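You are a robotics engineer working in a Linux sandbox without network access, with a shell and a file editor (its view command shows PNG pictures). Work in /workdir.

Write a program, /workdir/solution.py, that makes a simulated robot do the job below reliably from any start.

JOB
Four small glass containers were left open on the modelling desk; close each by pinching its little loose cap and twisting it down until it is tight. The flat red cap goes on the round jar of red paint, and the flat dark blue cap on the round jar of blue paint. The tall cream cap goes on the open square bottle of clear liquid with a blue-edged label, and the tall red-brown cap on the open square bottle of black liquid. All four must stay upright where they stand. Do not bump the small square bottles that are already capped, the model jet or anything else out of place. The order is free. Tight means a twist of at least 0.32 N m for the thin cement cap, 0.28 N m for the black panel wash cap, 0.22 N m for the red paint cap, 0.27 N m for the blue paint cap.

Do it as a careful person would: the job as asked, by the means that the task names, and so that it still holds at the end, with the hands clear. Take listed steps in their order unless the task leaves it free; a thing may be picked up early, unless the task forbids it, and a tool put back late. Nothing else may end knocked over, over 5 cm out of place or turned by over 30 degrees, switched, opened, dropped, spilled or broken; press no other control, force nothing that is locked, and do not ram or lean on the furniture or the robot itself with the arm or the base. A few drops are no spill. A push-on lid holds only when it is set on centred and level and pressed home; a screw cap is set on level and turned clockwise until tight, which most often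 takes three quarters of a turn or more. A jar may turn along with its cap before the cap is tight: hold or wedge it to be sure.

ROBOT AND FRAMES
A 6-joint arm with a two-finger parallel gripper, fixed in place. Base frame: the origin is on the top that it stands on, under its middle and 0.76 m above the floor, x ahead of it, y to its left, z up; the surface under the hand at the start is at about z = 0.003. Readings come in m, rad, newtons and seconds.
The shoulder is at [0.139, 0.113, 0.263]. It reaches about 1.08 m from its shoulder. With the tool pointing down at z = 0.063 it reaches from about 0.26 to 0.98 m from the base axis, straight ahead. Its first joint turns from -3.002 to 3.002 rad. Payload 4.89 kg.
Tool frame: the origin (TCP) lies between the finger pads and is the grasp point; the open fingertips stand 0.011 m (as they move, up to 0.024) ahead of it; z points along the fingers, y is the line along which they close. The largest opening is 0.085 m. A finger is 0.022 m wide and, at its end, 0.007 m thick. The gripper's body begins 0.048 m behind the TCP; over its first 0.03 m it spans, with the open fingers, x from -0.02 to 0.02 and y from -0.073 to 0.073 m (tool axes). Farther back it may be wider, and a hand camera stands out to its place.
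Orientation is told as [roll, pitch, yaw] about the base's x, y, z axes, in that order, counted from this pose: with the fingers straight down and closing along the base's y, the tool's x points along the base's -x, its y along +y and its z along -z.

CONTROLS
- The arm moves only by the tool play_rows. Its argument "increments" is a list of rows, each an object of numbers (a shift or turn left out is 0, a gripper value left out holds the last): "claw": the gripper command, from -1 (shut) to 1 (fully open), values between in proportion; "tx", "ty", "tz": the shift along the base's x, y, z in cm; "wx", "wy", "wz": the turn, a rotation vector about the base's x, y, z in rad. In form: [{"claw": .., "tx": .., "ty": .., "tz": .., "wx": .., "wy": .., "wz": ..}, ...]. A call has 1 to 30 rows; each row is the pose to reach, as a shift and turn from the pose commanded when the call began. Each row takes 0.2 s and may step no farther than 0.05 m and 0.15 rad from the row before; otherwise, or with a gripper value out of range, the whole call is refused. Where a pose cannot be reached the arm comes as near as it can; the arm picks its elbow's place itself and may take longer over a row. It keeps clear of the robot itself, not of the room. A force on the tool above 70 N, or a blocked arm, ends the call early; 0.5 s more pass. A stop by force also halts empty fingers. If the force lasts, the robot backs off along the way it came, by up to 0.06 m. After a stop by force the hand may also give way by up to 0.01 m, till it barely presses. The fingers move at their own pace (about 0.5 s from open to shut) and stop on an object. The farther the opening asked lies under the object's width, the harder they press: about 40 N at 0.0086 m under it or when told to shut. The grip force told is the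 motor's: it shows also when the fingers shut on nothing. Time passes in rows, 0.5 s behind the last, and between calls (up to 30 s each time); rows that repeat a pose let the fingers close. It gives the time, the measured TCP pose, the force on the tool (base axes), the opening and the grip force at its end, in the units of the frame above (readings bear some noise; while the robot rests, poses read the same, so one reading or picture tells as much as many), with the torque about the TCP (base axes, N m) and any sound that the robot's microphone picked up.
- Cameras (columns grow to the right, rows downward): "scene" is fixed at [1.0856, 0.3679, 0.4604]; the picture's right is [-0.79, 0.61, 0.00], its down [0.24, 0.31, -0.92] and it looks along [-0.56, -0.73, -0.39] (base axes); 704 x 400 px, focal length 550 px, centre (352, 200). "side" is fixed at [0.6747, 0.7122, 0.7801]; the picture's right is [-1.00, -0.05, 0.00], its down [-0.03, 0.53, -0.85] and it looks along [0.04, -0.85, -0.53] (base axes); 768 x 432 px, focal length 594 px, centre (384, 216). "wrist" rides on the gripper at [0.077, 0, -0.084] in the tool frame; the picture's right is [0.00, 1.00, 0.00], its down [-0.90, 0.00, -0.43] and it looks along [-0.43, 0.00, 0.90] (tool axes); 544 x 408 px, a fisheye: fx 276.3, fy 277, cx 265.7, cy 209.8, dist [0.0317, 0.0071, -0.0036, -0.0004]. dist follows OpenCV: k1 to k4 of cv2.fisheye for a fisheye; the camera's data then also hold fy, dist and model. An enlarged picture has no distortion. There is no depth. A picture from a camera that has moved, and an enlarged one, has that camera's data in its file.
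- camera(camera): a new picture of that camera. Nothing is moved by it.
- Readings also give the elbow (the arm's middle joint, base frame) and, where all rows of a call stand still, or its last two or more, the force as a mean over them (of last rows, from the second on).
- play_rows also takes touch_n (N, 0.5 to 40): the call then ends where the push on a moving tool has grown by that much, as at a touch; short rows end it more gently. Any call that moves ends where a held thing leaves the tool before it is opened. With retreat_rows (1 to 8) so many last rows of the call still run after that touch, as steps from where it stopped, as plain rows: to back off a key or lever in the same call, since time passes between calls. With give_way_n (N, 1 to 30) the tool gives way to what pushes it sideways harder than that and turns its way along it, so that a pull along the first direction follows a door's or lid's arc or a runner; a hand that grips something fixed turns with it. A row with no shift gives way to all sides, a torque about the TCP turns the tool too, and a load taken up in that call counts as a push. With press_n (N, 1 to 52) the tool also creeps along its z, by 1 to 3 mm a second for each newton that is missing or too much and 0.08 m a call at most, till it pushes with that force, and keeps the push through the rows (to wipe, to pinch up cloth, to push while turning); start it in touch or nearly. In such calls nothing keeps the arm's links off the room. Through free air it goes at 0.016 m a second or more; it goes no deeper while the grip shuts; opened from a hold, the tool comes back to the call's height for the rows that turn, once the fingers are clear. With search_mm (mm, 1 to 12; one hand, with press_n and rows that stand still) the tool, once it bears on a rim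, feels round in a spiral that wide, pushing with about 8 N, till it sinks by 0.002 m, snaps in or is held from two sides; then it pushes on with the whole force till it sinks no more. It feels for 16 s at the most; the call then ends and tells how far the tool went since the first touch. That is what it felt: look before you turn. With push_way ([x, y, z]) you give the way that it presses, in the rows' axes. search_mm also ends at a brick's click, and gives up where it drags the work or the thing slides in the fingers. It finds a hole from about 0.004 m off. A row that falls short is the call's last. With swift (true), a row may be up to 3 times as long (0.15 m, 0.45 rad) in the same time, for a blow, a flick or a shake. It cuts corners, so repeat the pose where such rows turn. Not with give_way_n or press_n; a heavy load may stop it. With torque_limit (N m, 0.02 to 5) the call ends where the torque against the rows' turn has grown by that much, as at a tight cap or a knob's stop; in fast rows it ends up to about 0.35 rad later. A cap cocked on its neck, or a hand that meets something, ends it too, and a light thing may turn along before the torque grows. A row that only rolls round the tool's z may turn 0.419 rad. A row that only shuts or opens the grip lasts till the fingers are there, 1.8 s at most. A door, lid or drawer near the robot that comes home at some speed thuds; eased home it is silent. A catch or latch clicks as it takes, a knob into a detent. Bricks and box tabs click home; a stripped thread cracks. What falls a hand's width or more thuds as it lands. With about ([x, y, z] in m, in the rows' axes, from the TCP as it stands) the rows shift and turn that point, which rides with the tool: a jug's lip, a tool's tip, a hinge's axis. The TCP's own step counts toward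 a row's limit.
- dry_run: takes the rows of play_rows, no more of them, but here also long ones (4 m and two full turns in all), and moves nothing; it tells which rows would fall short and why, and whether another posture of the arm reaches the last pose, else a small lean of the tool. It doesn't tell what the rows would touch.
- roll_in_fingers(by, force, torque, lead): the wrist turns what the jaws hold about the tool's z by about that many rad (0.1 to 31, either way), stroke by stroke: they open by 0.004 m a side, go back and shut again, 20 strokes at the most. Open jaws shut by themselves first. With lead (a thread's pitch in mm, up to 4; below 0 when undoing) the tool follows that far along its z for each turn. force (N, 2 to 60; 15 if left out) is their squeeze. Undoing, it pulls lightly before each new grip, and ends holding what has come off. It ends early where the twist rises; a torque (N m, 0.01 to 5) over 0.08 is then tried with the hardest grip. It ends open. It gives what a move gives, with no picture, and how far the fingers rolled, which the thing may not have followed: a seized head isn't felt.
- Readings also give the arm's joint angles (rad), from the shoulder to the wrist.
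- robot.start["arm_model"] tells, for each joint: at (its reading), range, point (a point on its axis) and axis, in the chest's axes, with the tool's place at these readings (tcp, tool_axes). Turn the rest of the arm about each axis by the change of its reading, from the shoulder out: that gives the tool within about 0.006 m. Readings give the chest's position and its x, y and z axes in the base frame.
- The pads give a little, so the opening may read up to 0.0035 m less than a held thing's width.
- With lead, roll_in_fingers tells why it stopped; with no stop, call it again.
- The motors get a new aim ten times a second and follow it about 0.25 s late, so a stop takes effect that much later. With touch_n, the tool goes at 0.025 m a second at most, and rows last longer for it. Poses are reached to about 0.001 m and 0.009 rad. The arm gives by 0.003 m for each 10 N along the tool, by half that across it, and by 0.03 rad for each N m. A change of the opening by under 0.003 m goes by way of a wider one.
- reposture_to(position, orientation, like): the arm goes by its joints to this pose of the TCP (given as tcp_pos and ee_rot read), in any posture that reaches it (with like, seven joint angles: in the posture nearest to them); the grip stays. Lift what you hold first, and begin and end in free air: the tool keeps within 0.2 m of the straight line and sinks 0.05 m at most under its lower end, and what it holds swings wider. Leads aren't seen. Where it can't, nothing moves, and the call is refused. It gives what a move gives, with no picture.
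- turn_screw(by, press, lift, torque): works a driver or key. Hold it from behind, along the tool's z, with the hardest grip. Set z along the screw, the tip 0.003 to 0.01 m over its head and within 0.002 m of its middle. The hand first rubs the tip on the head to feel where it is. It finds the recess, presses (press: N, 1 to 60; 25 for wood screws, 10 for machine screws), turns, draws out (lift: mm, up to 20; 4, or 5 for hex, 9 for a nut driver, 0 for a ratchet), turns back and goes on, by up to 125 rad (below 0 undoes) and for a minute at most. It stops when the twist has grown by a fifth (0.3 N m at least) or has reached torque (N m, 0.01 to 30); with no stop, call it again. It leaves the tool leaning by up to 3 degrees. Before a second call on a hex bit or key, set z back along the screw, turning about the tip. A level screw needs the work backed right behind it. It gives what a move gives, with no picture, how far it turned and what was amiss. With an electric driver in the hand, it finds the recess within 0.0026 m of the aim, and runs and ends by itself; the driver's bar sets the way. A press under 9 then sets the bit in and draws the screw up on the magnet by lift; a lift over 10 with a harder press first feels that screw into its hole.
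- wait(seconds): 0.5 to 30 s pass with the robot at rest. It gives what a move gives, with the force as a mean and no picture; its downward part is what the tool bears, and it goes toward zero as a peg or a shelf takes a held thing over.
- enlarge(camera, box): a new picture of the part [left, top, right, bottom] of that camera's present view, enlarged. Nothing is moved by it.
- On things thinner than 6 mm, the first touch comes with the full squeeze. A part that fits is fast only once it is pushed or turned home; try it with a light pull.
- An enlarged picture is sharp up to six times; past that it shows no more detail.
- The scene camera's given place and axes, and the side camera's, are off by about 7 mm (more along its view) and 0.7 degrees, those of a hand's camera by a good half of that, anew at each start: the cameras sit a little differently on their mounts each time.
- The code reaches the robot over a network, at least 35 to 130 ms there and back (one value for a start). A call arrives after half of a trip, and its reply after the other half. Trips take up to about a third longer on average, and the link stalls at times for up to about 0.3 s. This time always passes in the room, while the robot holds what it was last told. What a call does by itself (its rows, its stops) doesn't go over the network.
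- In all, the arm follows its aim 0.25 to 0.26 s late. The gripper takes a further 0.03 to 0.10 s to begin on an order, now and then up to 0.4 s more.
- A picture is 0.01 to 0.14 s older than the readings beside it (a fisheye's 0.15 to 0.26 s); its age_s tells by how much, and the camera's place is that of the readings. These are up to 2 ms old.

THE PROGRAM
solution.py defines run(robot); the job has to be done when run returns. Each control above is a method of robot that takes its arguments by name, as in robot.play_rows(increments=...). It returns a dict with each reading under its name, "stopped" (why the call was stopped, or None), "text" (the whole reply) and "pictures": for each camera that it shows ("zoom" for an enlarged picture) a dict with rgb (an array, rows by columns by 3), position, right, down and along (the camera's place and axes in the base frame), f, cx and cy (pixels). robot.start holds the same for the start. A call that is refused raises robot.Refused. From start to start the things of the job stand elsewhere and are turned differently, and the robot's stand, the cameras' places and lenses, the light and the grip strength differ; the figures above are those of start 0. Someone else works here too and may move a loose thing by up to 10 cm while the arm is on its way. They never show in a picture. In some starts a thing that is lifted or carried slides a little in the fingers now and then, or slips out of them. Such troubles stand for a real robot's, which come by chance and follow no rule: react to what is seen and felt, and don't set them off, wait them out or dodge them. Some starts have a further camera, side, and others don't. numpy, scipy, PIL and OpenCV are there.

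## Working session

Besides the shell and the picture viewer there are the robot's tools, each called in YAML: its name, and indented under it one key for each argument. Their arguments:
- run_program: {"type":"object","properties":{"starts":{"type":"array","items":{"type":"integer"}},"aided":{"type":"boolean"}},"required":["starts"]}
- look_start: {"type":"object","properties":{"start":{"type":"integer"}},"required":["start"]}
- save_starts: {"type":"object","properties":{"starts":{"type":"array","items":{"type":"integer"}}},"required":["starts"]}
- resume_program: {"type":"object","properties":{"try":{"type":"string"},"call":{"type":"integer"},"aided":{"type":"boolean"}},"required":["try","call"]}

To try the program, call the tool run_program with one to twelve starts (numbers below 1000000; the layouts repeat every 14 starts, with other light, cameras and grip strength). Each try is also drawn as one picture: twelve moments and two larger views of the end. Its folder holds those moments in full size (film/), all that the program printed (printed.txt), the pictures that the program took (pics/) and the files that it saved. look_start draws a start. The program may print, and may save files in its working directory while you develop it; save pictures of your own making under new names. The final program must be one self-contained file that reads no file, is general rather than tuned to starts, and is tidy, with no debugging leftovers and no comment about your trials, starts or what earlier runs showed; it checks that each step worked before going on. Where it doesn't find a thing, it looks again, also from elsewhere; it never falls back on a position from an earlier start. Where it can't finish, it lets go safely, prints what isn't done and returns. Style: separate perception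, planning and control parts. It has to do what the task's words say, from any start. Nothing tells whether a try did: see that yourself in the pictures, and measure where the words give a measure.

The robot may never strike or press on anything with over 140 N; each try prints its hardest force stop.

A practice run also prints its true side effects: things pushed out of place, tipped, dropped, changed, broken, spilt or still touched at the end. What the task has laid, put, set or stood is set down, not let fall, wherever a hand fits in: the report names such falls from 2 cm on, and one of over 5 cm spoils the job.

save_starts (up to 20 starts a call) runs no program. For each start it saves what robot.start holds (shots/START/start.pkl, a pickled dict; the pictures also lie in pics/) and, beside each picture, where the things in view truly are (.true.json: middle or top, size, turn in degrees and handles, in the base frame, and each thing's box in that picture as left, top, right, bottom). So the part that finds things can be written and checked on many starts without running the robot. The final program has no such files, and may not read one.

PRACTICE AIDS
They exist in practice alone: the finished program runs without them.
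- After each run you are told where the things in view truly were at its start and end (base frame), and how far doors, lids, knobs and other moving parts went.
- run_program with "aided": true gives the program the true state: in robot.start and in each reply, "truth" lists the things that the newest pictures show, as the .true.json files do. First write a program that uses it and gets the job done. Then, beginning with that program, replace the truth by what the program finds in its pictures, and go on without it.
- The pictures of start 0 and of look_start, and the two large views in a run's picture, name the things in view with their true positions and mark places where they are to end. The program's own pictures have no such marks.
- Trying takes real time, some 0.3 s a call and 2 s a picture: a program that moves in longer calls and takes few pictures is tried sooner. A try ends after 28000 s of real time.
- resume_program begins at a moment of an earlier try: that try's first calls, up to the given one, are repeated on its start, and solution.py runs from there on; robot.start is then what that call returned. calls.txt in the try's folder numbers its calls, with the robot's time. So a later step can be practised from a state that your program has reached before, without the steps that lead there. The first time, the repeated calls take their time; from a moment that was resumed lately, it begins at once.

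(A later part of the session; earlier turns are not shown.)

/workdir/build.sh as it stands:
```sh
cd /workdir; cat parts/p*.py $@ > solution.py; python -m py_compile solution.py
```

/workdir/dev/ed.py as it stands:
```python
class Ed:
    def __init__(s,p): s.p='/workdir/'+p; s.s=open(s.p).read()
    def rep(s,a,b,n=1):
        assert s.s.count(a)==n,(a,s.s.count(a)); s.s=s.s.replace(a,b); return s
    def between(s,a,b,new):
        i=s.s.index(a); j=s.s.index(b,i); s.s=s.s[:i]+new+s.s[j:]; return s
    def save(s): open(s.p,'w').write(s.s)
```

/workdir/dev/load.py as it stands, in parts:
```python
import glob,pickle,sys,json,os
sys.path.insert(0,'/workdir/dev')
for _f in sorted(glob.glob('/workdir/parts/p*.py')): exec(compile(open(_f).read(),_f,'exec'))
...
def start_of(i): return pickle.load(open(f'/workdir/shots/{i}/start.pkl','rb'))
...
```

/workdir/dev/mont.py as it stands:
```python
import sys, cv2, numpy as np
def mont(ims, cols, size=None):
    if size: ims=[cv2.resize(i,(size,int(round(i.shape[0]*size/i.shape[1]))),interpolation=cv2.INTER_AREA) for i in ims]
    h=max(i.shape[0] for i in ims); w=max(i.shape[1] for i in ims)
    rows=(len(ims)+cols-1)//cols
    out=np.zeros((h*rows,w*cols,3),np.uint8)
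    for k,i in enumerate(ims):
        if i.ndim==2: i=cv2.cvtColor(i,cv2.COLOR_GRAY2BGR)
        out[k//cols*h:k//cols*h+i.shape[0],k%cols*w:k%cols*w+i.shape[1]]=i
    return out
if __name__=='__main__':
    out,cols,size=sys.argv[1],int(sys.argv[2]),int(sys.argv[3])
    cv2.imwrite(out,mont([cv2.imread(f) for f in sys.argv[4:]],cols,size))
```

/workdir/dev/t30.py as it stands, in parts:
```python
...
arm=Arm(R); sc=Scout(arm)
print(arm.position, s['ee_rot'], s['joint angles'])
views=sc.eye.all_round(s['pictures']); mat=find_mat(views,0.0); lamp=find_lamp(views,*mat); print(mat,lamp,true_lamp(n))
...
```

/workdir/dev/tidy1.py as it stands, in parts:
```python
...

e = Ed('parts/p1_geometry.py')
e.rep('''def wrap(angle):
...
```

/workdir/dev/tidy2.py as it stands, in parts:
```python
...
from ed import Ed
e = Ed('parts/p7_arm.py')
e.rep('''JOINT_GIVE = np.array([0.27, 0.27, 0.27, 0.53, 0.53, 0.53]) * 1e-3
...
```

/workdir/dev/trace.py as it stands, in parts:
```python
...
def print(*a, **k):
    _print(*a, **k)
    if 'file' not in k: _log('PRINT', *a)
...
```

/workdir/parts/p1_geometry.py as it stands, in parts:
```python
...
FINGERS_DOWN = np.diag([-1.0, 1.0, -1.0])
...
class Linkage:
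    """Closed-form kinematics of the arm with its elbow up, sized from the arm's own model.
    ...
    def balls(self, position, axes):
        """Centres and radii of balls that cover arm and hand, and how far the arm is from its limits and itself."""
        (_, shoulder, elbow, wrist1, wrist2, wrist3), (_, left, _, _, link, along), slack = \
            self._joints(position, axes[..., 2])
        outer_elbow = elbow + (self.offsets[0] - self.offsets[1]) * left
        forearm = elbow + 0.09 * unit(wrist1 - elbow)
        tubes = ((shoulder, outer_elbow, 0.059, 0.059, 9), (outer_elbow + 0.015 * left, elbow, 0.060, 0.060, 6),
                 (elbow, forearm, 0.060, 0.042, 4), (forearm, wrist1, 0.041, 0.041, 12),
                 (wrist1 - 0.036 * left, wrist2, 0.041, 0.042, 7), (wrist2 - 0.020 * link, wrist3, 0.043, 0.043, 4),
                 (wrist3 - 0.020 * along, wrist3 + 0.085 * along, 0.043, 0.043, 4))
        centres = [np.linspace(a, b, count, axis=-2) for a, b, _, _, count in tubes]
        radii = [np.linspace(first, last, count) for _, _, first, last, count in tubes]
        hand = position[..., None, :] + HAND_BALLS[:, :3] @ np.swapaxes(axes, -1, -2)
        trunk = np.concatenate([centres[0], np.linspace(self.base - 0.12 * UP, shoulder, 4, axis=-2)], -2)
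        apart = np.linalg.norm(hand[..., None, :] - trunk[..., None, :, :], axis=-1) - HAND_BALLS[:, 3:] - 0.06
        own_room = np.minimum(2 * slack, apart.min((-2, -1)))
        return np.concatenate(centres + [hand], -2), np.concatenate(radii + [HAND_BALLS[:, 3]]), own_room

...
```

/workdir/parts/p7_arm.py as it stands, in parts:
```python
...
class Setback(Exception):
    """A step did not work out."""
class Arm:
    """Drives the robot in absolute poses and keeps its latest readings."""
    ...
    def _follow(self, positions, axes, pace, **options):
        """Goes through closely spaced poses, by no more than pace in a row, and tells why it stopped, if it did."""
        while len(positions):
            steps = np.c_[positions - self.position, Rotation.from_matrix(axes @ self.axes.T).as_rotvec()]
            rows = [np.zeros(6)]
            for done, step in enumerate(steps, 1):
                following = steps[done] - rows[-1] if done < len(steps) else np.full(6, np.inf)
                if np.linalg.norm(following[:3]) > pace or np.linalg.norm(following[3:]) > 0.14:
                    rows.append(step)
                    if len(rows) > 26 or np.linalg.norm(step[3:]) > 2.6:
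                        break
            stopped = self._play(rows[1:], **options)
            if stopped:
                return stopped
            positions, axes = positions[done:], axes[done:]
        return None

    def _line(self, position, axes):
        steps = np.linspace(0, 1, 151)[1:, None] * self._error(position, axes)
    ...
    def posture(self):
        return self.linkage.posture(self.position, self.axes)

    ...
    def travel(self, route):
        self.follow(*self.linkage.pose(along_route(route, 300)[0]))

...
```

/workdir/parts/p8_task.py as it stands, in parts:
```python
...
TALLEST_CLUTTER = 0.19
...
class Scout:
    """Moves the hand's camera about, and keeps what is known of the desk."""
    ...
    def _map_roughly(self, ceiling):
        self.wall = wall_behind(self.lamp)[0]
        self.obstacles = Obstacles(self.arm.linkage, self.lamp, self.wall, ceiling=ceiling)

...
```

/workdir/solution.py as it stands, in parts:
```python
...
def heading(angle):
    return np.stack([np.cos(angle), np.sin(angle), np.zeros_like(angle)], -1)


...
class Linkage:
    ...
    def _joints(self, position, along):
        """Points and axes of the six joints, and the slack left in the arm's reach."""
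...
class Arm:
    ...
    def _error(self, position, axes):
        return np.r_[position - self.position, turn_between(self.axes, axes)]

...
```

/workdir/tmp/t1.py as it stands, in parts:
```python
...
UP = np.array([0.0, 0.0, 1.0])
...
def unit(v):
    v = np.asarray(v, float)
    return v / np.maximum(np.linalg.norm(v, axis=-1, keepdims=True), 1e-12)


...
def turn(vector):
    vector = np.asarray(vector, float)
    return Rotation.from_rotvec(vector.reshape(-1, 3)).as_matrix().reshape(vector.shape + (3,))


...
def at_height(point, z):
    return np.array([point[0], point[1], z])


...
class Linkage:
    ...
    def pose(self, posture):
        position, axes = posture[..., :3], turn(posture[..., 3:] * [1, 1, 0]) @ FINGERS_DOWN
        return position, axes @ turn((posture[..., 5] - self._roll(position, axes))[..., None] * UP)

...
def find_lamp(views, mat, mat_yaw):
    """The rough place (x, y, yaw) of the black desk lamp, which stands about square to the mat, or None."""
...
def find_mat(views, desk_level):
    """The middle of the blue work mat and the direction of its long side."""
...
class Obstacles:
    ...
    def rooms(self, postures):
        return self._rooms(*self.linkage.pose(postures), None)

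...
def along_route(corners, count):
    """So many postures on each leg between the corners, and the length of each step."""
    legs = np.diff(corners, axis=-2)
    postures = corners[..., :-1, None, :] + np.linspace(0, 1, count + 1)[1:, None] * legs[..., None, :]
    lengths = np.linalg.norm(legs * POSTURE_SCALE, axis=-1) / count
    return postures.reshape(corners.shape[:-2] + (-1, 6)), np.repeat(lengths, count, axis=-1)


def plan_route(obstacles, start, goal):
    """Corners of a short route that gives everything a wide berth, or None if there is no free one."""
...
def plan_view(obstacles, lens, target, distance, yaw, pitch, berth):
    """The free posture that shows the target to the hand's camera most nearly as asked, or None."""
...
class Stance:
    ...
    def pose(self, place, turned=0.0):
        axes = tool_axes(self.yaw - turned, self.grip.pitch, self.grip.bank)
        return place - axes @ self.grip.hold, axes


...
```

View /workdir/tmp/a.png

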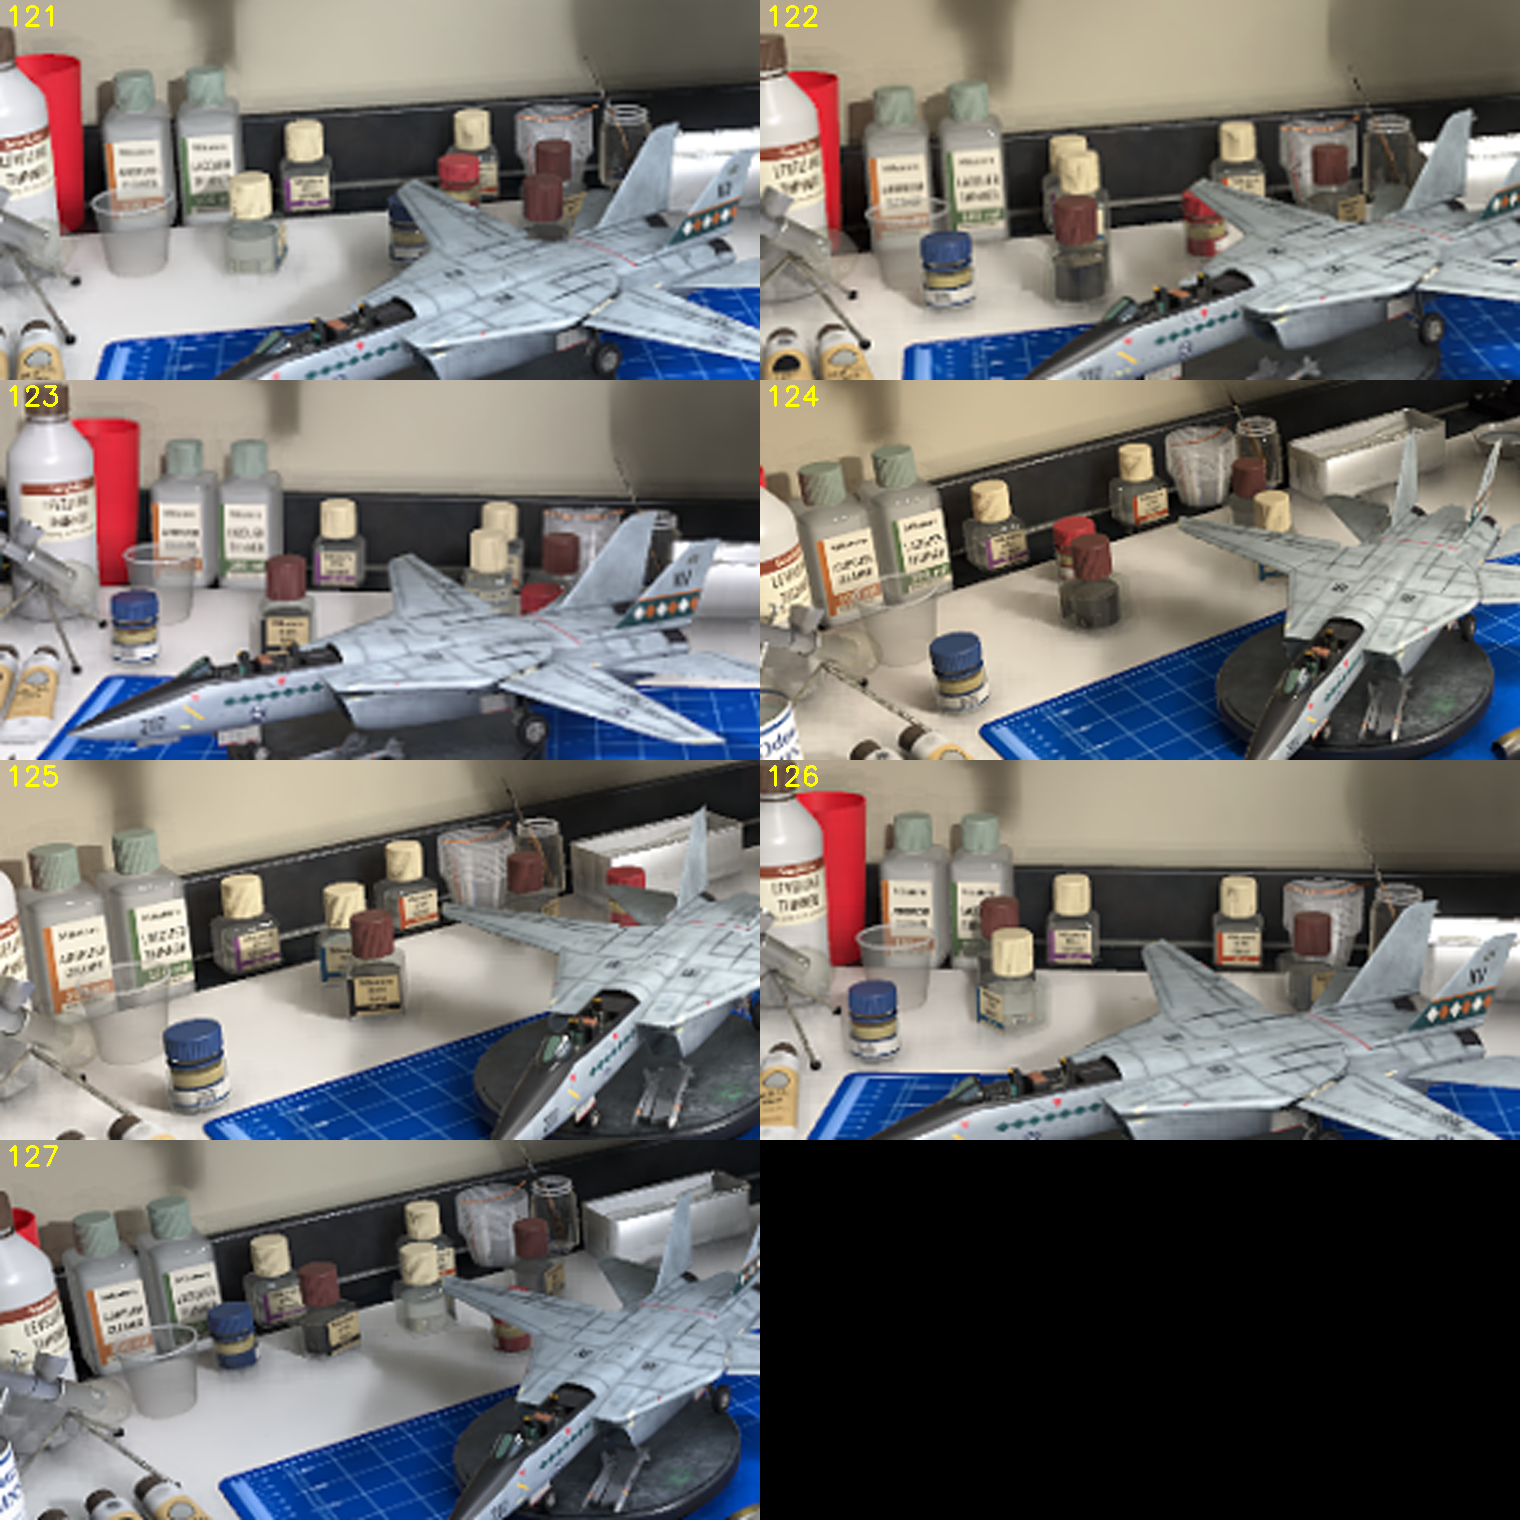

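```bash
cd /workdir && cat > dev/t41.py <<'EOF'
import sys; sys.path.insert(0,'/workdir/dev')
from load import *
np.set_printoptions(precision=3,suppress=True,linewidth=200)
for n in map(int,sys.argv[1:]):
    s=start_of(n)
    class R:
        start=s
        class Refused(Exception): pass
    arm=Arm(R); sc=Scout(arm)
    views=sc.first_views; mat=find_mat(views,0.0); lamp=mat and find_lamp(views,*mat)
    sc.mat,sc.lamp=mat[0],lamp
    toward=unit(at_height(lamp,0.0)-sc.mat); sc._map_roughly(min(TALLEST_CLUTTER,arm.position[2]-0.05))
    goal=plan_view(sc.obstacles,sc.eye.in_tool.position,sc.mat+0.32*toward+0.24*UP,0.42,np.arctan2(toward[1],toward[0])-0.3,-0.9,0.05)
    route=plan_route(sc.obstacles,arm.posture(),goal)
    print(s['tcp_pos'], s['joint angles']); print(route)
    P=along_route(route,300)[0]; p,a=arm.linkage.pose(P)
    d=np.linalg.norm(Rotation.from_matrix(a[1:]@np.swapaxes(a[:-1],1,2)).as_rotvec(),axis=1)
    print('max turn step',d.max(),d.argmin(),'max shift',np.linalg.norm(np.diff(p,axis=0),axis=1).max())
    print(sc.obstacles.rooms(P)[::40]*1000)
    pos,ax=p,a; cur=(arm.position,arm.axes)
    def play(steps,**k):
        steps=np.array(steps); dd=np.diff(np.vstack([np.zeros(6),steps]),axis=0)
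        print(len(steps),'rows; shift',np.linalg.norm(dd[:,:3],axis=1).round(3),'turn',np.linalg.norm(dd[:,3:],axis=1).round(2))
        arm.position=arm.position+steps[-1,:3]; arm.axes=turn(steps[-1,3:])@arm.axes; print('  at',arm.position)
    arm._play=play; arm.travel(route)
EOF
OMP_NUM_THREADS=1 python dev/t41.py 121 | cut -c1-260; for k in 003 004 005; do ls runs/043_start121/pics | head -0; done; ls runs/043_start121/pics | head -12
```

```text
[0.1297, -0.3657, 0.419] [-1.751, -0.347, 0.0, 1.922, 1.574, 1.571, -1.751]
[[ 0.13  -0.366  0.419  0.     0.    -1.751]
 [-0.032 -0.203  0.479  0.141  0.026 -1.723]
 [ 0.489 -0.158  0.424  0.072  0.168  1.191]
 [ 0.477 -0.012  0.443 -0.253  0.64   2.33 ]
 [ 0.607 -0.104  0.446 -0.333  0.836  2.731]]
max turn step 0.007156333803885135 392 max shift 0.0017501185311238285
[[ -6.025 112.237  79.24  197.2  ]
 [ 20.361 132.748  72.497 205.205]
 [ 41.777 153.628  66.065 213.214]
 [ 66.584 174.97   60.    221.227]
 [ 70.    196.88   54.371 229.243]
 [ 70.    219.46   49.254 237.263]
 [ 70.    240.367  44.739 245.287]
 [ 70.    257.264  40.92  253.314]
 [ 70.    269.491  34.505 253.273]
 [ 70.    277.424  30.767 245.934]
 [ 70.    283.124  34.969 238.599]
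 [ 70.    288.577  46.012 231.269]
 [ 66.149 292.882  61.788 223.943]
 [ 69.805 290.592  80.518 216.622]
 [ 70.    269.135 101.067 209.305]
 [ 70.    256.28  122.229 202.239]
 [ 70.    274.218 123.305 204.824]
 [ 70.    292.431 125.008 207.466]
 [ 70.    311.028 127.283 210.165]
 [ 70.    330.105 130.065 212.918]
 [ 70.    349.738 133.283 215.725]
 [ 70.    369.984 136.864 218.584]
 [ 70.    390.881 140.731 221.491]
 [ 70.    396.105 146.375 223.2  ]
 [ 70.    386.585 153.508 223.798]
 [ 70.    376.913 160.674 224.402]
 [ 70.    367.093 167.865 225.011]
 [ 70.    357.131 175.073 225.626]
 [ 70.    347.028 182.294 226.246]
 [ 70.    336.788 152.636 226.872]]
26 rows; shift [0.039 0.039 0.039 0.039 0.037 0.035 0.04  0.039 0.039 0.039 0.039 0.039 0.039 0.039 0.039 0.039 0.039 0.039 0.035 0.024 0.022 0.022 0.022 0.022 0.022 0.021] turn [0.1  0.11 0.12 0.13 0.14 0.14 0.14 0.07 0.04 0.02 0.02 0.03 0.05 0.07 0.09 0.11 0
  at [ 0.478 -0.019  0.442]
5 rows; shift [0.03  0.04  0.04  0.04  0.006] turn [0.14 0.11 0.11 0.1  0.01]
  at [ 0.607 -0.104  0.446]
000_scene.json
000_scene.png
000_side.json
000_side.png
000_wrist.json
000_wrist.png
010_scene.json
010_scene.png
011_wrist.json
011_wrist.png
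012_side.json
012_side.png
```

```bash
cd /workdir && cat > dev/e41.py <<'EOF'


def run(robot):
    np.set_printoptions(precision=3, suppress=True, linewidth=200)
    arm = Arm(robot); arm.opening = 0.02
    route = np.array([arm.posture(), [-0.032,-0.203,0.479,0.141,0.026,-1.723],[0.489,-0.158,0.424,0.072,0.168,1.191],[0.477,-0.012,0.443,-0.253,0.64,2.33],[0.607,-0.104,0.446,-0.333,0.836,2.731]])
    call = arm.call
    def spy(control, **k):
        if control == 'play_rows':
            print('DRY', robot.dry_run(increments=k['increments'])['text'][:700])
        rep = call(control, **k); print(rep['stopped'], '|', rep['text'][:900]); return rep
    arm.call = spy
    try: arm.travel(route)
    except Exception as e: print(e)
EOF
cat parts/p[0-7]*.py dev/e41.py > solution.py && python -m py_compile solution.py
```

```text
(no output)
```

resume_program:
  try: "043_start121"
  call: 1

```text
start 121: the program ran to its end; ended at 7 s after 4 calls; force stops 0; side effects: none; picture: runs/045_start121/film.png
truly, at the start (base frame, m): black panel wash middle [0.622, -0.363, 0.028], turned 76.0 degrees; thin cement middle [0.817, -0.407, 0.028], turned -103.0 degrees; red paint jar middle [0.664, -0.475, 0.024], turned 88.0 degrees; blue paint jar middle [0.756, -0.41, 0.024], turned -146.0 degrees; grey panel wash middle [0.6, -0.43, 0.028], turned -150.0 degrees; desk lamp arm middle [0.204, -0.402, 0.309], turned to 0.0 degrees (shut 0.0, open 75.0); desk lamp plug middle [0.04, -0.574, 0.155], turned -180.0 degrees; desk lamp shade middle [0.395, -0.19, 0.283], turned to 0.0 degrees (shut 0.0, open 45.0); transport box lid middle [-0.105, -0.37, 0.114], turned 180.0 degrees; parts tray middle [0.245, -0.33, 0.012], turned 180.0 degrees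; desk lamp cord middle [0.072, -0.555, 0.034]; sponge middle [0.2, -0.205, 0.019]; paint dish middle [0.3, -0.43, 0.013], turned 180.0 degrees; desk lamp key middle [0.2, -0.543, 0.012], slid to -0.0 (shut 0.0, open 0.002)
truly, at the end (base frame, m): black panel wash middle [0.622, -0.363, 0.028], turned 76.0 degrees; thin cement middle [0.817, -0.407, 0.028], turned -103.0 degrees; red paint jar middle [0.664, -0.475, 0.024], turned 88.0 degrees; blue paint jar middle [0.756, -0.41, 0.024], turned -146.0 degrees; grey panel wash middle [0.6, -0.43, 0.028], turned -150.0 degrees; desk lamp arm middle [0.204, -0.402, 0.309], turned to 0.0 degrees (shut 0.0, open 75.0); desk lamp shade middle [0.395, -0.19, 0.283], turned to 0.0 degrees (shut 0.0, open 45.0); transport box lid middle [-0.105, -0.37, 0.114], turned 180.0 degrees; desk lamp plug middle [0.04, -0.574, 0.155], turned -180.0 degrees; sponge middle [0.2, -0.205, 0.019]
truly, parts that move: desk lamp arm turns from 0 (shut) to 75 (open) degrees: 0 at the start, 0 to 0 on the way, 0 at the end; desk lamp shade turns from 0 (shut) to 45 (open) degrees: 0 at the start, 0 to 0 on the way, 0 at the end; desk lamp key slides from 0 (shut) to 2 (open) mm: -0 at the start, -0 to -0 on the way, -0 at the end
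DRY would fall short: row 2, 3, 4, 5, 6, 7, 8 (row 2: the arm would meet the robot's body; short by 0.017 m and 0.052 rad; another posture of the arm reaches the last pose)
None | time: 7.3
tcp_pos: [0.0871, -0.3221, 0.4348]
ee_rot: [0.035, 0.014, -0.157]
force: [0.6, 0.0, -0.1]
ft_torque: [0.0, 0.02, 0.03]
width: 0.0202
finger_force: 0.1
joint angles: [-1.897, -0.454, 0.0, 1.934, 1.449, 1.59, -1.742]
elbow: [0.1277, 0.1737, 0.645]
out of reach, approached as far as the arm can: row 2 (row 2: the arm would meet the robot's body; short by 0.015 m and 0.035 rad)
joints allow a turn about the tool's z of: [4.712, -1.222]
chest position: [0.0001, -0.0, 0.263]
chest axes: [[1.0, 0.0, 0.0], [0.0, 1.0, 0.0], [0.0, 0.0, 1.0]]
DRY every row is in reach
play_rows was refused (row 1 steps farther than a row can; nothing moved)
```

```bash
cd /workdir && cp tmp/final_v1.py solution.py && ls runs/045_start121 runs/045_start121/film | head -30; python - <<'EOF'
import cv2,numpy as np
a=cv2.imread('/workdir/shots/121/pics/000_side.png'); b=cv2.imread('/workdir/shots/121/pics/000_scene.png')
b=cv2.resize(b,(768,432)); cv2.imwrite('/workdir/tmp/b.png',np.hstack([a,b]))
import pickle; s=pickle.load(open('/workdir/shots/121/start.pkl','rb')); print({k:v for k,v in s.items() if k not in('pictures','text')})
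EOF
```

```text
runs/045_start121:
calls.txt
film
film.png
printed.txt
solution.py

runs/045_start121/film:
00_0s.png
01_0s.png
02_0s.png
03_6s.png
04_6s.png
05_6s.png
06_6s.png
07_6s.png
08_6s.png
09_7s.png
10_7s.png
11_7s.png
{'stopped': None, 'time': 0.0, 'tcp_pos': [0.1297, -0.3657, 0.419], 'ee_rot': [0.0, 0.0, 0.0], 'force': [0.4, -0.1, -0.4], 'ft_torque': [-0.02, -0.01, 0.02], 'width': 0.0854, 'finger_force': 0.0, 'joint angles': [-1.751, -0.347, 0.0, 1.922, 1.574, 1.571, -1.751], 'elbow': [0.0934, 0.1383, 0.662], 'chest position': [0.0001, -0.0, 0.263], 'chest axes': [[1.0, 0.0, 0.0], [0.0, 1.0, 0.0], [0.0, 0.0, 1.0]], 'arm_model': {'at': [-1.75057, -0.34697, 0.0, 1.92196, 1.57481, 1.5708, -1.75057], 'range': [[-2.96706, 2.96706], [-1.65806, 1.95477], [0.0, 0.0], [0.03491, 2.86234], [-1.15192, 4.76475], [-2.96706, 2.96706], [-3.05433, 3.05433]], 'point': [[0.06, 0.0, 0.0], [0.1958, -0.0247, 0.0], [0.1958, -0.0247, 0.0], [0.0927, 0.141, 0.3997], [0.0226, -0.2447, 0.3981], [0.1476, -0.2674, 0.3981], [0.1297, -0.3658, 0.2981]], 'axis': [[0.0, 0.0, 1.0], [0.9839, -0.1789, 0.0], [0.0, 0.0, 0.0], [0.9839, -0.1789, 0.0], [-0.9839, 0.1789, 0.0], [0.1789, 0.9839, 0.0001], [0.0, 0.0001, -1.0]], 'slides': [False, False, False, False, False, False, False], 'tcp': [0.1297, -0.3658, 0.156], 'tool_axes': [[-1.0, 0.0, 0.0], [0.0, 1.0, 0.0001], [0.0, 0.0001, -1.0]]}}
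```

View /workdir/tmp/b.png

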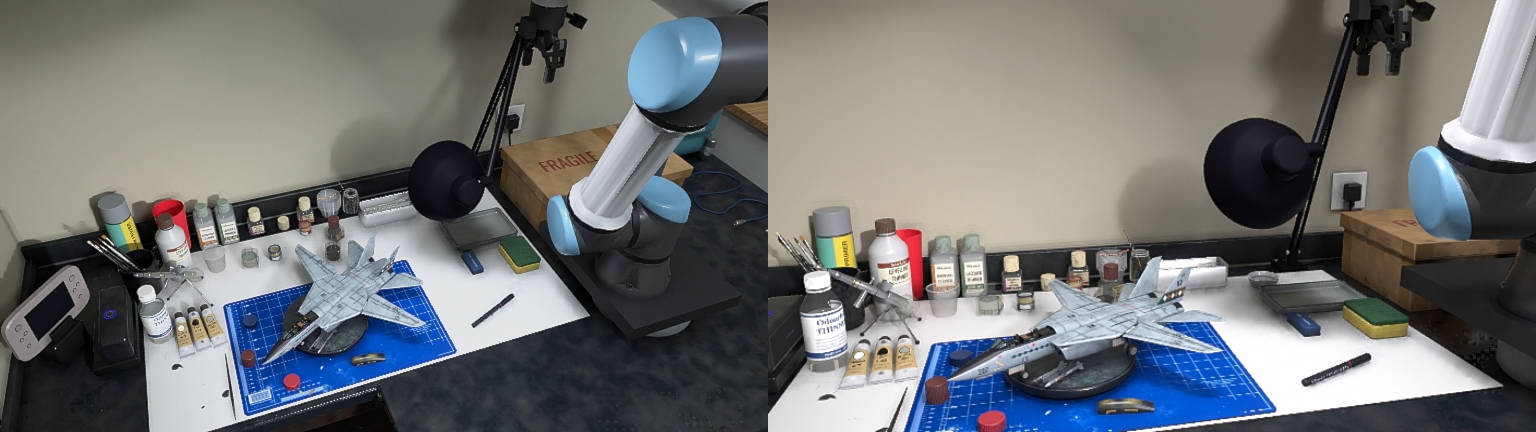

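```bash
cd /workdir && cat > dev/e42.py <<'EOF'


def run(robot):
    import pickle
    arm = Arm(robot); out = []
    for az in (-110, -85, -60, -30, 0, 40):
        for z in (0.15, 0.3, 0.45, 0.6):
            line = ''
            for r in (0.16, 0.2, 0.24, 0.28, 0.32, 0.36, 0.40):
                p = np.array([0.06, 0, z]) + r * heading(np.radians(az))
                pos, axes = arm.linkage.pose(np.r_[p, 0, 0, -1.0])
                s = arm._error(pos, axes)
                t = robot.dry_run(increments=[dict(zip(("tx", "ty", "tz", "wx", "wy", "wz"), map(float, np.r_[100 * s[:3], s[3:]])))])['text']
                out.append((az, z, r, pos, axes, t))
                line += ' .' if 'every row' in t else ' B' if 'body' in t else ' x'
            print(az, z, line)
    pickle.dump(out, open('probe.pkl', 'wb'))
EOF
cat parts/p[0-7]*.py dev/e42.py > solution.py && python -m py_compile solution.py
```

```text
(no output)
```

resume_program:
  try: "043_start121"
  call: 1

```text
start 121: the program ran to its end; ended at 19 s after 168 calls; force stops 0; side effects: none; picture: runs/046_start121/film.png
truly, at the start (base frame, m): black panel wash middle [0.622, -0.363, 0.028], turned 76.0 degrees; thin cement middle [0.817, -0.407, 0.028], turned -103.0 degrees; red paint jar middle [0.664, -0.475, 0.024], turned 88.0 degrees; blue paint jar middle [0.756, -0.41, 0.024], turned -146.0 degrees; grey panel wash middle [0.6, -0.43, 0.028], turned -150.0 degrees; desk lamp arm middle [0.204, -0.402, 0.309], turned to 0.0 degrees (shut 0.0, open 75.0); desk lamp plug middle [0.04, -0.574, 0.155], turned -180.0 degrees; desk lamp shade middle [0.395, -0.19, 0.283], turned to 0.0 degrees (shut 0.0, open 45.0); transport box lid middle [-0.105, -0.37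, 0.114], turned 180.0 degrees; parts tray middle [0.245, -0.33, 0.012], turned 180.0 degrees; desk lamp cord middle [0.072, -0.555, 0.034]; sponge middle [0.2, -0.205, 0.019]; paint dish middle [0.3, -0.43, 0.013], turned 180.0 degrees; desk lamp key middle [0.2, -0.543, 0.012], slid to -0.0 (shut 0.0, open 0.002)
truly, at the end (base frame, m): black panel wash middle [0.622, -0.363, 0.028], turned 76.0 degrees; thin cement middle [0.817, -0.407, 0.028], turned -103.0 degrees; red paint jar middle [0.664, -0.475, 0.024], turned 88.0 degrees; blue paint jar middle [0.756, -0.41, 0.024], turned -146.0 degrees; grey panel wash middle [0.6, -0.43, 0.028], turned -150.0 degrees; desk lamp arm middle [0.204, -0.402, 0.309], turned to 0.0 degrees (shut 0.0, open 75.0); desk lamp plug middle [0.04, -0.574, 0.155], turned -180.0 degrees; desk lamp shade middle [0.395, -0.19, 0.283], turned to 0.0 degrees (shut 0.0, open 45.0); transport box lid middle [-0.105, -0.37, 0.114], turned 180.0 degrees; parts tray middle [0.245, -0.33, 0.012], turned 180.0 degrees; desk lamp cord middle [0.072, -0.555, 0.034]; sponge middle [0.2, -0.205, 0.019]; paint dish middle [0.3, -0.43, 0.013], turned 180.0 degrees; desk lamp key middle [0.2, -0.543, 0.012], slid to -0.0 (shut 0.0, open 0.002)
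truly, parts that move: desk lamp arm turns from 0 (shut) to 75 (open) degrees: 0 at the start, 0 to 0 on the way, 0 at the end; desk lamp shade turns from 0 (shut) to 45 (open) degrees: 0 at the start, 0 to 0 on the way, 0 at the end; desk lamp key slides from 0 (shut) to 2 (open) mm: -0 at the start, -0 to -0 on the way, -0 at the end
-110 0.15  B B B B B B B
-110 0.3  B B B B B B B
-110 0.45  . B B B B B B
-110 0.6  B B B B B B B
-85 0.15  B B . . . B .
-85 0.3  B . . . . . .
-85 0.45  . . . . . . .
-85 0.6  . . B B B B B
-60 0.15  B B . . . . .
-60 0.3  B . . . . . .
-60 0.45  . . . . . . .
-60 0.6  . . . . . . .
-30 0.15  B B . . . . .
-30 0.3  B . . . . . .
-30 0.45  . . . . . . .
-30 0.6  . . . . . . .
0 0.15  B B . . . . .
0 0.3  B . . . . . .
0 0.45  . . . . . . .
0 0.6  . . . . . . .
40 0.15  B B B B B . .
40 0.3  B B B . . . .
40 0.45  x x . . . . .
40 0.6  x x . . . . .
```

```bash
cd /workdir && cat > dev/e42.py <<'EOF'


def run(robot):
    import re
    np.set_printoptions(precision=3, suppress=True, linewidth=200)
    arm = Arm(robot)
    for z in (0.15, 0.3, 0.45, 0.6):
        for r in (0.24, 0.32, 0.40, 0.55):
            azs = np.radians(-60 - 2.5 * np.arange(30))
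            P = np.c_[np.array([0.06, 0, z]) + r * heading(azs), np.zeros((30, 2)), np.full(30, -1.0)]
            pos, axes = arm.linkage.pose(P)
            rows = [dict(zip(("tx", "ty", "tz", "wx", "wy", "wz"), map(float, np.r_[100 * s[:3], s[3:]]))) for s in (arm._error(p, a) for p, a in zip(pos, axes))]
            t = robot.dry_run(increments=rows)['text']
            m = re.search(r'row ([\d, ]+)\(', t)
            if not m: print(z, r, t[:80]); continue
            bad = [int(k) - 1 for k in m.group(1).replace(',', ' ').split()]
            k = bad[0]; J = arm.linkage._joints(pos[k], axes[k][:, 2])[0]
            print(z, r, 'rows', bad[0], bad[-1], len(bad), 'az %.0f' % np.degrees(azs[k]), 'elbow', J[2], 'w1', J[3], 'tcp', pos[k], t[t.index('('):][:60])
EOF
cat parts/p[0-7]*.py dev/e42.py > solution.py && python -m py_compile solution.py; python - <<'EOF'
import pickle,glob,collections
d=collections.defaultdict(set)
for f in glob.glob('/workdir/shots/*/start.pkl'):
    n=int(f.split('/')[-2]); s=pickle.load(open(f,'rb')); d[n%14].add((tuple(round(x,2) for x in s['tcp_pos']), round(s['joint angles'][0],1)))
for k in sorted(d): print(k,sorted(d[k]))
EOF
```

```text
0 [((0.25, -0.5, 0.34), -1.5), ((0.48, 0.1, 0.26), -0.1), ((0.49, 0.12, 0.25), -0.0), ((0.49, 0.18, 0.27), 0.1), ((0.52, -0.16, 0.3), -0.6), ((0.56, -0.09, 0.32), -0.5)]
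1 [((0.4, -0.39, 0.31), -1.1), ((0.45, -0.09, 0.29), -0.6), ((0.46, -0.45, 0.26), -1.1), ((0.46, -0.45, 0.31), -1.1), ((0.46, -0.39, 0.29), -1.0), ((0.49, -0.34, 0.27), -0.9), ((0.59, 0.21, 0.25), 0.1)]
2 [((0.3, -0.36, 0.33), -1.3), ((0.42, -0.37, 0.34), -1.1), ((0.45, 0.09, 0.29), -0.1), ((0.54, -0.31, 0.27), -0.8), ((0.57, -0.24, 0.3), -0.7), ((0.61, 0.16, 0.3), 0.0)]
3 [((0.24, -0.51, 0.34), -1.5), ((0.27, -0.39, 0.3), -1.4), ((0.32, -0.35, 0.28), -1.2), ((0.47, -0.42, 0.26), -1.0), ((0.49, -0.42, 0.23), -1.0), ((0.57, 0.26, 0.27), 0.2), ((0.58, -0.07, 0.27), -0.4)]
4 [((0.19, -0.34, 0.28), -1.6), ((0.52, -0.08, 0.29), -0.5), ((0.55, -0.1, 0.28), -0.5), ((0.55, 0.15, 0.3), 0.0), ((0.57, -0.31, 0.33), -0.8), ((0.57, -0.3, 0.26), -0.8), ((0.6, 0.04, 0.25), -0.2)]
5 [((0.21, -0.49, 0.42), -1.5), ((0.26, -0.4, 0.3), -1.4), ((0.29, -0.37, 0.34), -1.3), ((0.4, -0.49, 0.34), -1.2), ((0.41, 0.15, 0.23), 0.0), ((0.52, -0.03, 0.29), -0.4), ((0.54, -0.35, 0.29), -0.8)]
6 [((0.43, -0.43, 0.32), -1.1), ((0.44, -0.36, 0.32), -1.0), ((0.46, -0.42, 0.31), -1.1), ((0.48, 0.16, 0.33), 0.1), ((0.53, -0.04, 0.34), -0.4), ((0.55, -0.31, 0.25), -0.8), ((0.56, -0.28, 0.26), -0.7), ((0.76, 0.21, 0.16), 0.1)]
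7 [((0.29, -0.37, 0.31), -1.3), ((0.41, -0.36, 0.32), -1.1), ((0.42, 0.11, 0.25), -0.1), ((0.43, -0.41, 0.28), -1.1), ((0.48, 0.11, 0.25), -0.1), ((0.5, -0.3, 0.28), -0.8), ((0.51, -0.08, 0.26), -0.5), ((0.54, -0.36, 0.24), -0.9), ((0.62, -0.17, 0.29), -0.5)]
8 [((0.22, -0.5, 0.42), -1.5), ((0.25, -0.4, 0.3), -1.4), ((0.3, -0.47, 0.42), -1.4), ((0.43, 0.16, 0.26), 0.1), ((0.54, 0.19, 0.28), 0.1), ((0.56, 0.03, 0.25), -0.2), ((0.6, -0.09, 0.32), -0.4)]
9 [((0.13, -0.37, 0.42), -1.8), ((0.45, 0.12, 0.34), -0.0), ((0.49, -0.28, 0.32), -0.8), ((0.55, -0.3, 0.25), -0.8), ((0.57, -0.31, 0.28), -0.8), ((0.58, -0.12, 0.28), -0.5), ((0.59, -0.26, 0.24), -0.7), ((0.61, -0.19, 0.32), -0.6)]
10 [((0.43, -0.14, 0.34), -0.7), ((0.45, 0.1, 0.31), -0.1), ((0.49, -0.17, 0.31), -0.7), ((0.53, 0.08, 0.26), -0.1), ((0.53, 0.15, 0.33), 0.0), ((0.63, 0.06, 0.23), -0.1)]
11 [((0.43, 0.04, 0.24), -0.3), ((0.48, -0.44, 0.25), -1.0), ((0.56, -0.33, 0.31), -0.8), ((0.57, -0.15, 0.24), -0.5), ((0.57, 0.09, 0.26), -0.1), ((0.76, 0.21, 0.16), 0.1)]
12 [((0.48, -0.07, 0.27), -0.5), ((0.49, 0.19, 0.28), 0.1), ((0.51, -0.4, 0.23), -0.9), ((0.56, -0.03, 0.31), -0.3), ((0.58, -0.24, 0.24), -0.7), ((0.61, 0.11, 0.3), -0.0)]
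13 [((0.13, 0.06, 0.35), 0.2)]
```

resume_program:
  try: "043_start121"
  call: 1

```text
start 121: the program ran to its end; ended at 8 s after 16 calls; force stops 0; side effects: none; picture: runs/047_start121/film.png
truly, at the start (base frame, m): black panel wash middle [0.622, -0.363, 0.028], turned 76.0 degrees; thin cement middle [0.817, -0.407, 0.028], turned -103.0 degrees; red paint jar middle [0.664, -0.475, 0.024], turned 88.0 degrees; blue paint jar middle [0.756, -0.41, 0.024], turned -146.0 degrees; grey panel wash middle [0.6, -0.43, 0.028], turned -150.0 degrees; desk lamp arm middle [0.204, -0.402, 0.309], turned to 0.0 degrees (shut 0.0, open 75.0); desk lamp plug middle [0.04, -0.574, 0.155], turned -180.0 degrees; desk lamp shade middle [0.395, -0.19, 0.283], turned to 0.0 degrees (shut 0.0, open 45.0); transport box lid middle [-0.105, -0.37, 0.114], turned 180.0 degrees; parts tray middle [0.245, -0.33, 0.012], turned 180.0 degrees; desk lamp cord middle [0.072, -0.555, 0.034]; sponge middle [0.2, -0.205, 0.019]; paint dish middle [0.3, -0.43, 0.013], turned 180.0 degrees; desk lamp key middle [0.2, -0.543, 0.012], slid to -0.0 (shut 0.0, open 0.002)
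truly, at the end (base frame, m): black panel wash middle [0.622, -0.363, 0.028], turned 76.0 degrees; thin cement middle [0.817, -0.407, 0.028], turned -103.0 degrees; red paint jar middle [0.664, -0.475, 0.024], turned 88.0 degrees; blue paint jar middle [0.756, -0.41, 0.024], turned -146.0 degrees; grey panel wash middle [0.6, -0.43, 0.028], turned -150.0 degrees; desk lamp arm middle [0.204, -0.402, 0.309], turned to 0.0 degrees (shut 0.0, open 75.0); desk lamp plug middle [0.04, -0.574, 0.155], turned -180.0 degrees; desk lamp shade middle [0.395, -0.19, 0.283], turned to 0.0 degrees (shut 0.0, open 45.0); transport box lid middle [-0.105, -0.37, 0.114], turned 180.0 degrees; parts tray middle [0.245, -0.33, 0.012], turned 180.0 degrees; desk lamp cord middle [0.072, -0.555, 0.034]; sponge middle [0.2, -0.205, 0.019]; paint dish middle [0.3, -0.43, 0.013], turned 180.0 degrees; desk lamp key middle [0.2, -0.543, 0.012], slid to -0.0 (shut 0.0, open 0.002)
truly, parts that move: desk lamp arm turns from 0 (shut) to 75 (open) degrees: 0 at the start, 0 to 0 on the way, 0 at the end; desk lamp shade turns from 0 (shut) to 45 (open) degrees: 0 at the start, 0 to 0 on the way, 0 at the end; desk lamp key slides from 0 (shut) to 2 (open) mm: -0 at the start, -0 to -0 on the way, -0 at the end
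06 -0.179  0.392] tcp [ 0.074 -0.32   0.15 ] (row 12: the arm would meet the robot's body; short by 0.018
0.15 0.4 rows 12 29 18 az -90 elbow [ 0.06  -0.02   0.688] w1 [-0.026 -0.263  0.392] tcp [ 0.06 -0.4   0.15] (row 13: the arm would meet the robot's body; short by 0.015
0.15 0.55 rows 14 29 16 az -95 elbow [ 0.018 -0.143  0.661] w1 [-0.075 -0.412  0.392] tcp [ 0.012 -0.548  0.15 ] (row 15: the arm would meet the robot's body; short by 0.004
0.3 0.24 rows 23 29 7 az -118 elbow [0.32  0.133 0.572] w1 [-0.024 -0.053  0.542] tcp [-0.051 -0.213  0.3  ] (row 24: the arm would meet the robot's body; short by 0.013
0.3 0.32 rows 11 29 19 az -88 elbow [0.138 0.171 0.644] w1 [-0.006 -0.179  0.542] tcp [ 0.074 -0.32   0.3  ] (row 12: the arm would meet the robot's body; short by 0.017
0.3 0.4 rows 11 29 19 az -88 elbow [0.093 0.085 0.678] w1 [-0.015 -0.267  0.542] tcp [ 0.077 -0.4    0.3  ] (row 12: the arm would meet the robot's body; short by 0.008
0.3 0.55 rows 17 29 13 az -102 elbow [ 0.036 -0.063  0.683] w1 [-0.128 -0.391  0.542] tcp [-0.059 -0.537  0.3  ] (row 18: the arm would meet the robot's body; short by 0.022
0.45 0.24 rows 23 29 7 az -118 elbow [0.308 0.127 0.585] w1 [-0.024 -0.053  0.692] tcp [-0.051 -0.213  0.45 ] (row 24: the arm would meet the robot's body; short by 0.013
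0.45 0.32 rows 11 29 19 az -88 elbow [0.142 0.18  0.639] w1 [-0.006 -0.179  0.692] tcp [ 0.074 -0.32   0.45 ] (row 12: the arm would meet the robot's body; short by 0.018
0.45 0.4 rows 11 29 19 az -88 elbow [0.1   0.108 0.672] w1 [-0.015 -0.267  0.692] tcp [ 0.077 -0.4    0.45 ] (row 12: the arm would meet the robot's body; short by 0.008
0.45 0.55 rows 17 29 13 az -102 elbow [ 0.048 -0.04   0.686] w1 [-0.128 -0.391  0.692] tcp [-0.059 -0.537  0.45 ] (row 18: the arm would meet the robot's body; short by 0.021
0.6 0.24 rows 3 29 27 az -68 elbow [0.112 0.22  0.623] w1 [ 0.047 -0.098  0.842] tcp [ 0.152 -0.222  0.6  ] (row 4: the arm would meet the robot's body; short by 0.004 
0.6 0.32 rows 4 29 26 az -70 elbow [0.08  0.155 0.658] w1 [ 0.051 -0.19   0.842] tcp [ 0.169 -0.301  0.6  ] (row 5: the arm would meet the robot's body; short by 0.004 
0.6 0.4 rows 8 29 22 az -80 elbow [0.08  0.078 0.68 ] w1 [ 0.021 -0.274  0.842] tcp [ 0.129 -0.394  0.6  ] (row 9: the arm would meet the robot's body; short by 0.007 
0.6 0.55 rows 17 29 13 az -102 elbow [ 0.032 -0.071  0.681] w1 [-0.128 -0.391  0.842] tcp [-0.059 -0.537  0.6  ] (row 18: the arm would meet the robot's body; short by 0.022
```

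```bash
cd /workdir && cat > dev/fix1.py <<'EOF'
import sys; sys.path.insert(0, 'dev')
from ed import Ed
e = Ed('parts/p7_arm.py')
e.rep('''                return stopped
            positions, axes = positions[done:], axes[done:]
''', '''                return stopped
            if np.linalg.norm(self.position - positions[done - 1]) > 0.02:
                raise Setback("the arm fell short of where it was to go")
            positions, axes = positions[done:], axes[done:]
''')
e.save()
e = Ed('parts/p1_geometry.py')
e.rep('''        own_room = np.minimum(2 * slack, apart.min((-2, -1)))
''', '''        in_front = np.minimum(wrist1[..., 0], position[..., 0] - 0.05) - 0.005
        own_room = np.min([2 * slack, apart.min((-2, -1)), in_front], axis=0)
''')
e.save()
EOF
python dev/fix1.py && sh build.sh && python - <<'EOF'
import sys; sys.path.insert(0,'/workdir/dev')
from load import *
import glob
np.set_printoptions(precision=3,suppress=True,linewidth=200)
rows=[]
for f in glob.glob('/workdir/shots/*/start.pkl'):
    n=int(f.split('/')[-2]); s=start_of(n); L=Linkage(s)
    p=np.array(s['tcp_pos']); a=Rotation.from_euler("xyz", s["ee_rot"]).as_matrix() @ FINGERS_DOWN
    J=L._joints(p,a[:,2])[0]; rows.append((J[3][0],n,n%14,p,J[3],L.base,L.balls(p,a)[2]))
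for r in sorted(rows,key=lambda r:r[0])[:22]: print(*r[1:])
EOF
ls dev
```

```text
121 9 [ 0.13  -0.366  0.419] [ 0.023 -0.245  0.661] [0.06  0.    0.263] 0.017611028327359394
102 4 [ 0.191 -0.338  0.282] [ 0.065 -0.237  0.524] [0.06  0.    0.263] 0.06008010861410077
1027 5 [ 0.209 -0.488  0.419] [ 0.079 -0.392  0.661] [0.06  0.    0.263] 0.07362498696402725
22 8 [ 0.224 -0.5    0.419] [ 0.091 -0.408  0.661] [0.06  0.    0.263] 0.08619470853894934
1011 3 [ 0.239 -0.507  0.335] [ 0.104 -0.418  0.577] [0.06  0.    0.263] 0.09905133234672675
1044 8 [ 0.248 -0.405  0.299] [ 0.109 -0.322  0.541] [0.06  0.    0.263] 0.10413934307596467
1008 0 [ 0.248 -0.503  0.335] [ 0.111 -0.417  0.577] [0.06  0.    0.263] 0.10615699559707009
5 5 [ 0.256 -0.399  0.299] [ 0.115 -0.319  0.541] [0.06  0.    0.263] 0.10358498561704692
31 3 [ 0.269 -0.39   0.303] [ 0.126 -0.315  0.545] [0.06  0.    0.263] 0.10299876402217693
1029 7 [ 0.292 -0.373  0.313] [ 0.145 -0.307  0.555] [ 0.06  -0.     0.263] 0.10185840299633502
1013 5 [ 0.293 -0.371  0.339] [ 0.145 -0.305  0.581] [0.06  0.    0.263] 0.10113810846698514
1024 2 [ 0.304 -0.364  0.325] [ 0.154 -0.303  0.567] [0.06  0.    0.263] 0.10148304312852334
1002 8 [ 0.301 -0.472  0.419] [ 0.156 -0.402  0.661] [0.06  0.    0.263] 0.13216372971651832
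27 13 [0.127 0.056 0.353] [0.167 0.032 0.595] [0.06  0.    0.263] 0.034532753636556245
1049 13 [0.127 0.056 0.353] [0.167 0.032 0.595] [0.06  0.    0.263] 0.03460781039692082
13 13 [0.127 0.056 0.353] [0.167 0.033 0.595] [0.06  0.    0.263] 0.034631617426187235
1035 13 [0.127 0.056 0.353] [0.167 0.032 0.595] [0.06  0.    0.263] 0.03467404118145512
1021 13 [0.127 0.056 0.353] [0.167 0.033 0.595] [ 0.06  -0.     0.263] 0.03470120869386933
41 13 [0.127 0.056 0.353] [0.168 0.032 0.595] [ 0.06  -0.     0.263] 0.03474910249128487
1007 13 [0.127 0.056 0.353] [0.168 0.033 0.595] [ 0.06  -0.     0.263] 0.03473326881911224
3 3 [ 0.323 -0.347  0.284] [ 0.17  -0.294  0.527] [0.06  0.    0.263] 0.10049153627320272
1037 1 [ 0.396 -0.387  0.306] [ 0.238 -0.352  0.549] [0.06  0.    0.263] 0.12618674195805105
aid.py
drift.py
e1.py
e10.py
e11.py
e12.py
e13.py
e14.py
e15.py
e16.py
e17.py
e18.py
e2.py
e3.py
e4.py
e40.py
e41.py
e42.py
e5.py
e6.py
e7.py
e8.py
e9.py
ed.py
ends.py
fix1.py
flexfit.py
handcheck.py
lampedge.py
lampfit.py
lampfit2.py
lib0.py
lint.py
load.py
mock.py
mock2.py
mont.py
noside.py
quit.py
seton.py
shift.py
show.sh
sum.sh
survey.py
t1.py
t10.py
t11.py
t12.py
t13.py
t14.py
t15.py
t16.py
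t17.py
t18.py
t19.py
t2.py
t20.py
t21.py
t22.py
t23.py
t24.py
t25.py
t26.py
t27.py
t28.py
t29.py
t3.py
t30.py
t31.py
t32.py
t34.py
t35.py
t36.py
t37.py
t38.py
t39.py
t4.py
t41.py
t5.py
t6.py
t7.py
t8.py
t9.py
tidy1.py
tidy2.py
tight.py
trace.py
v1.py
```

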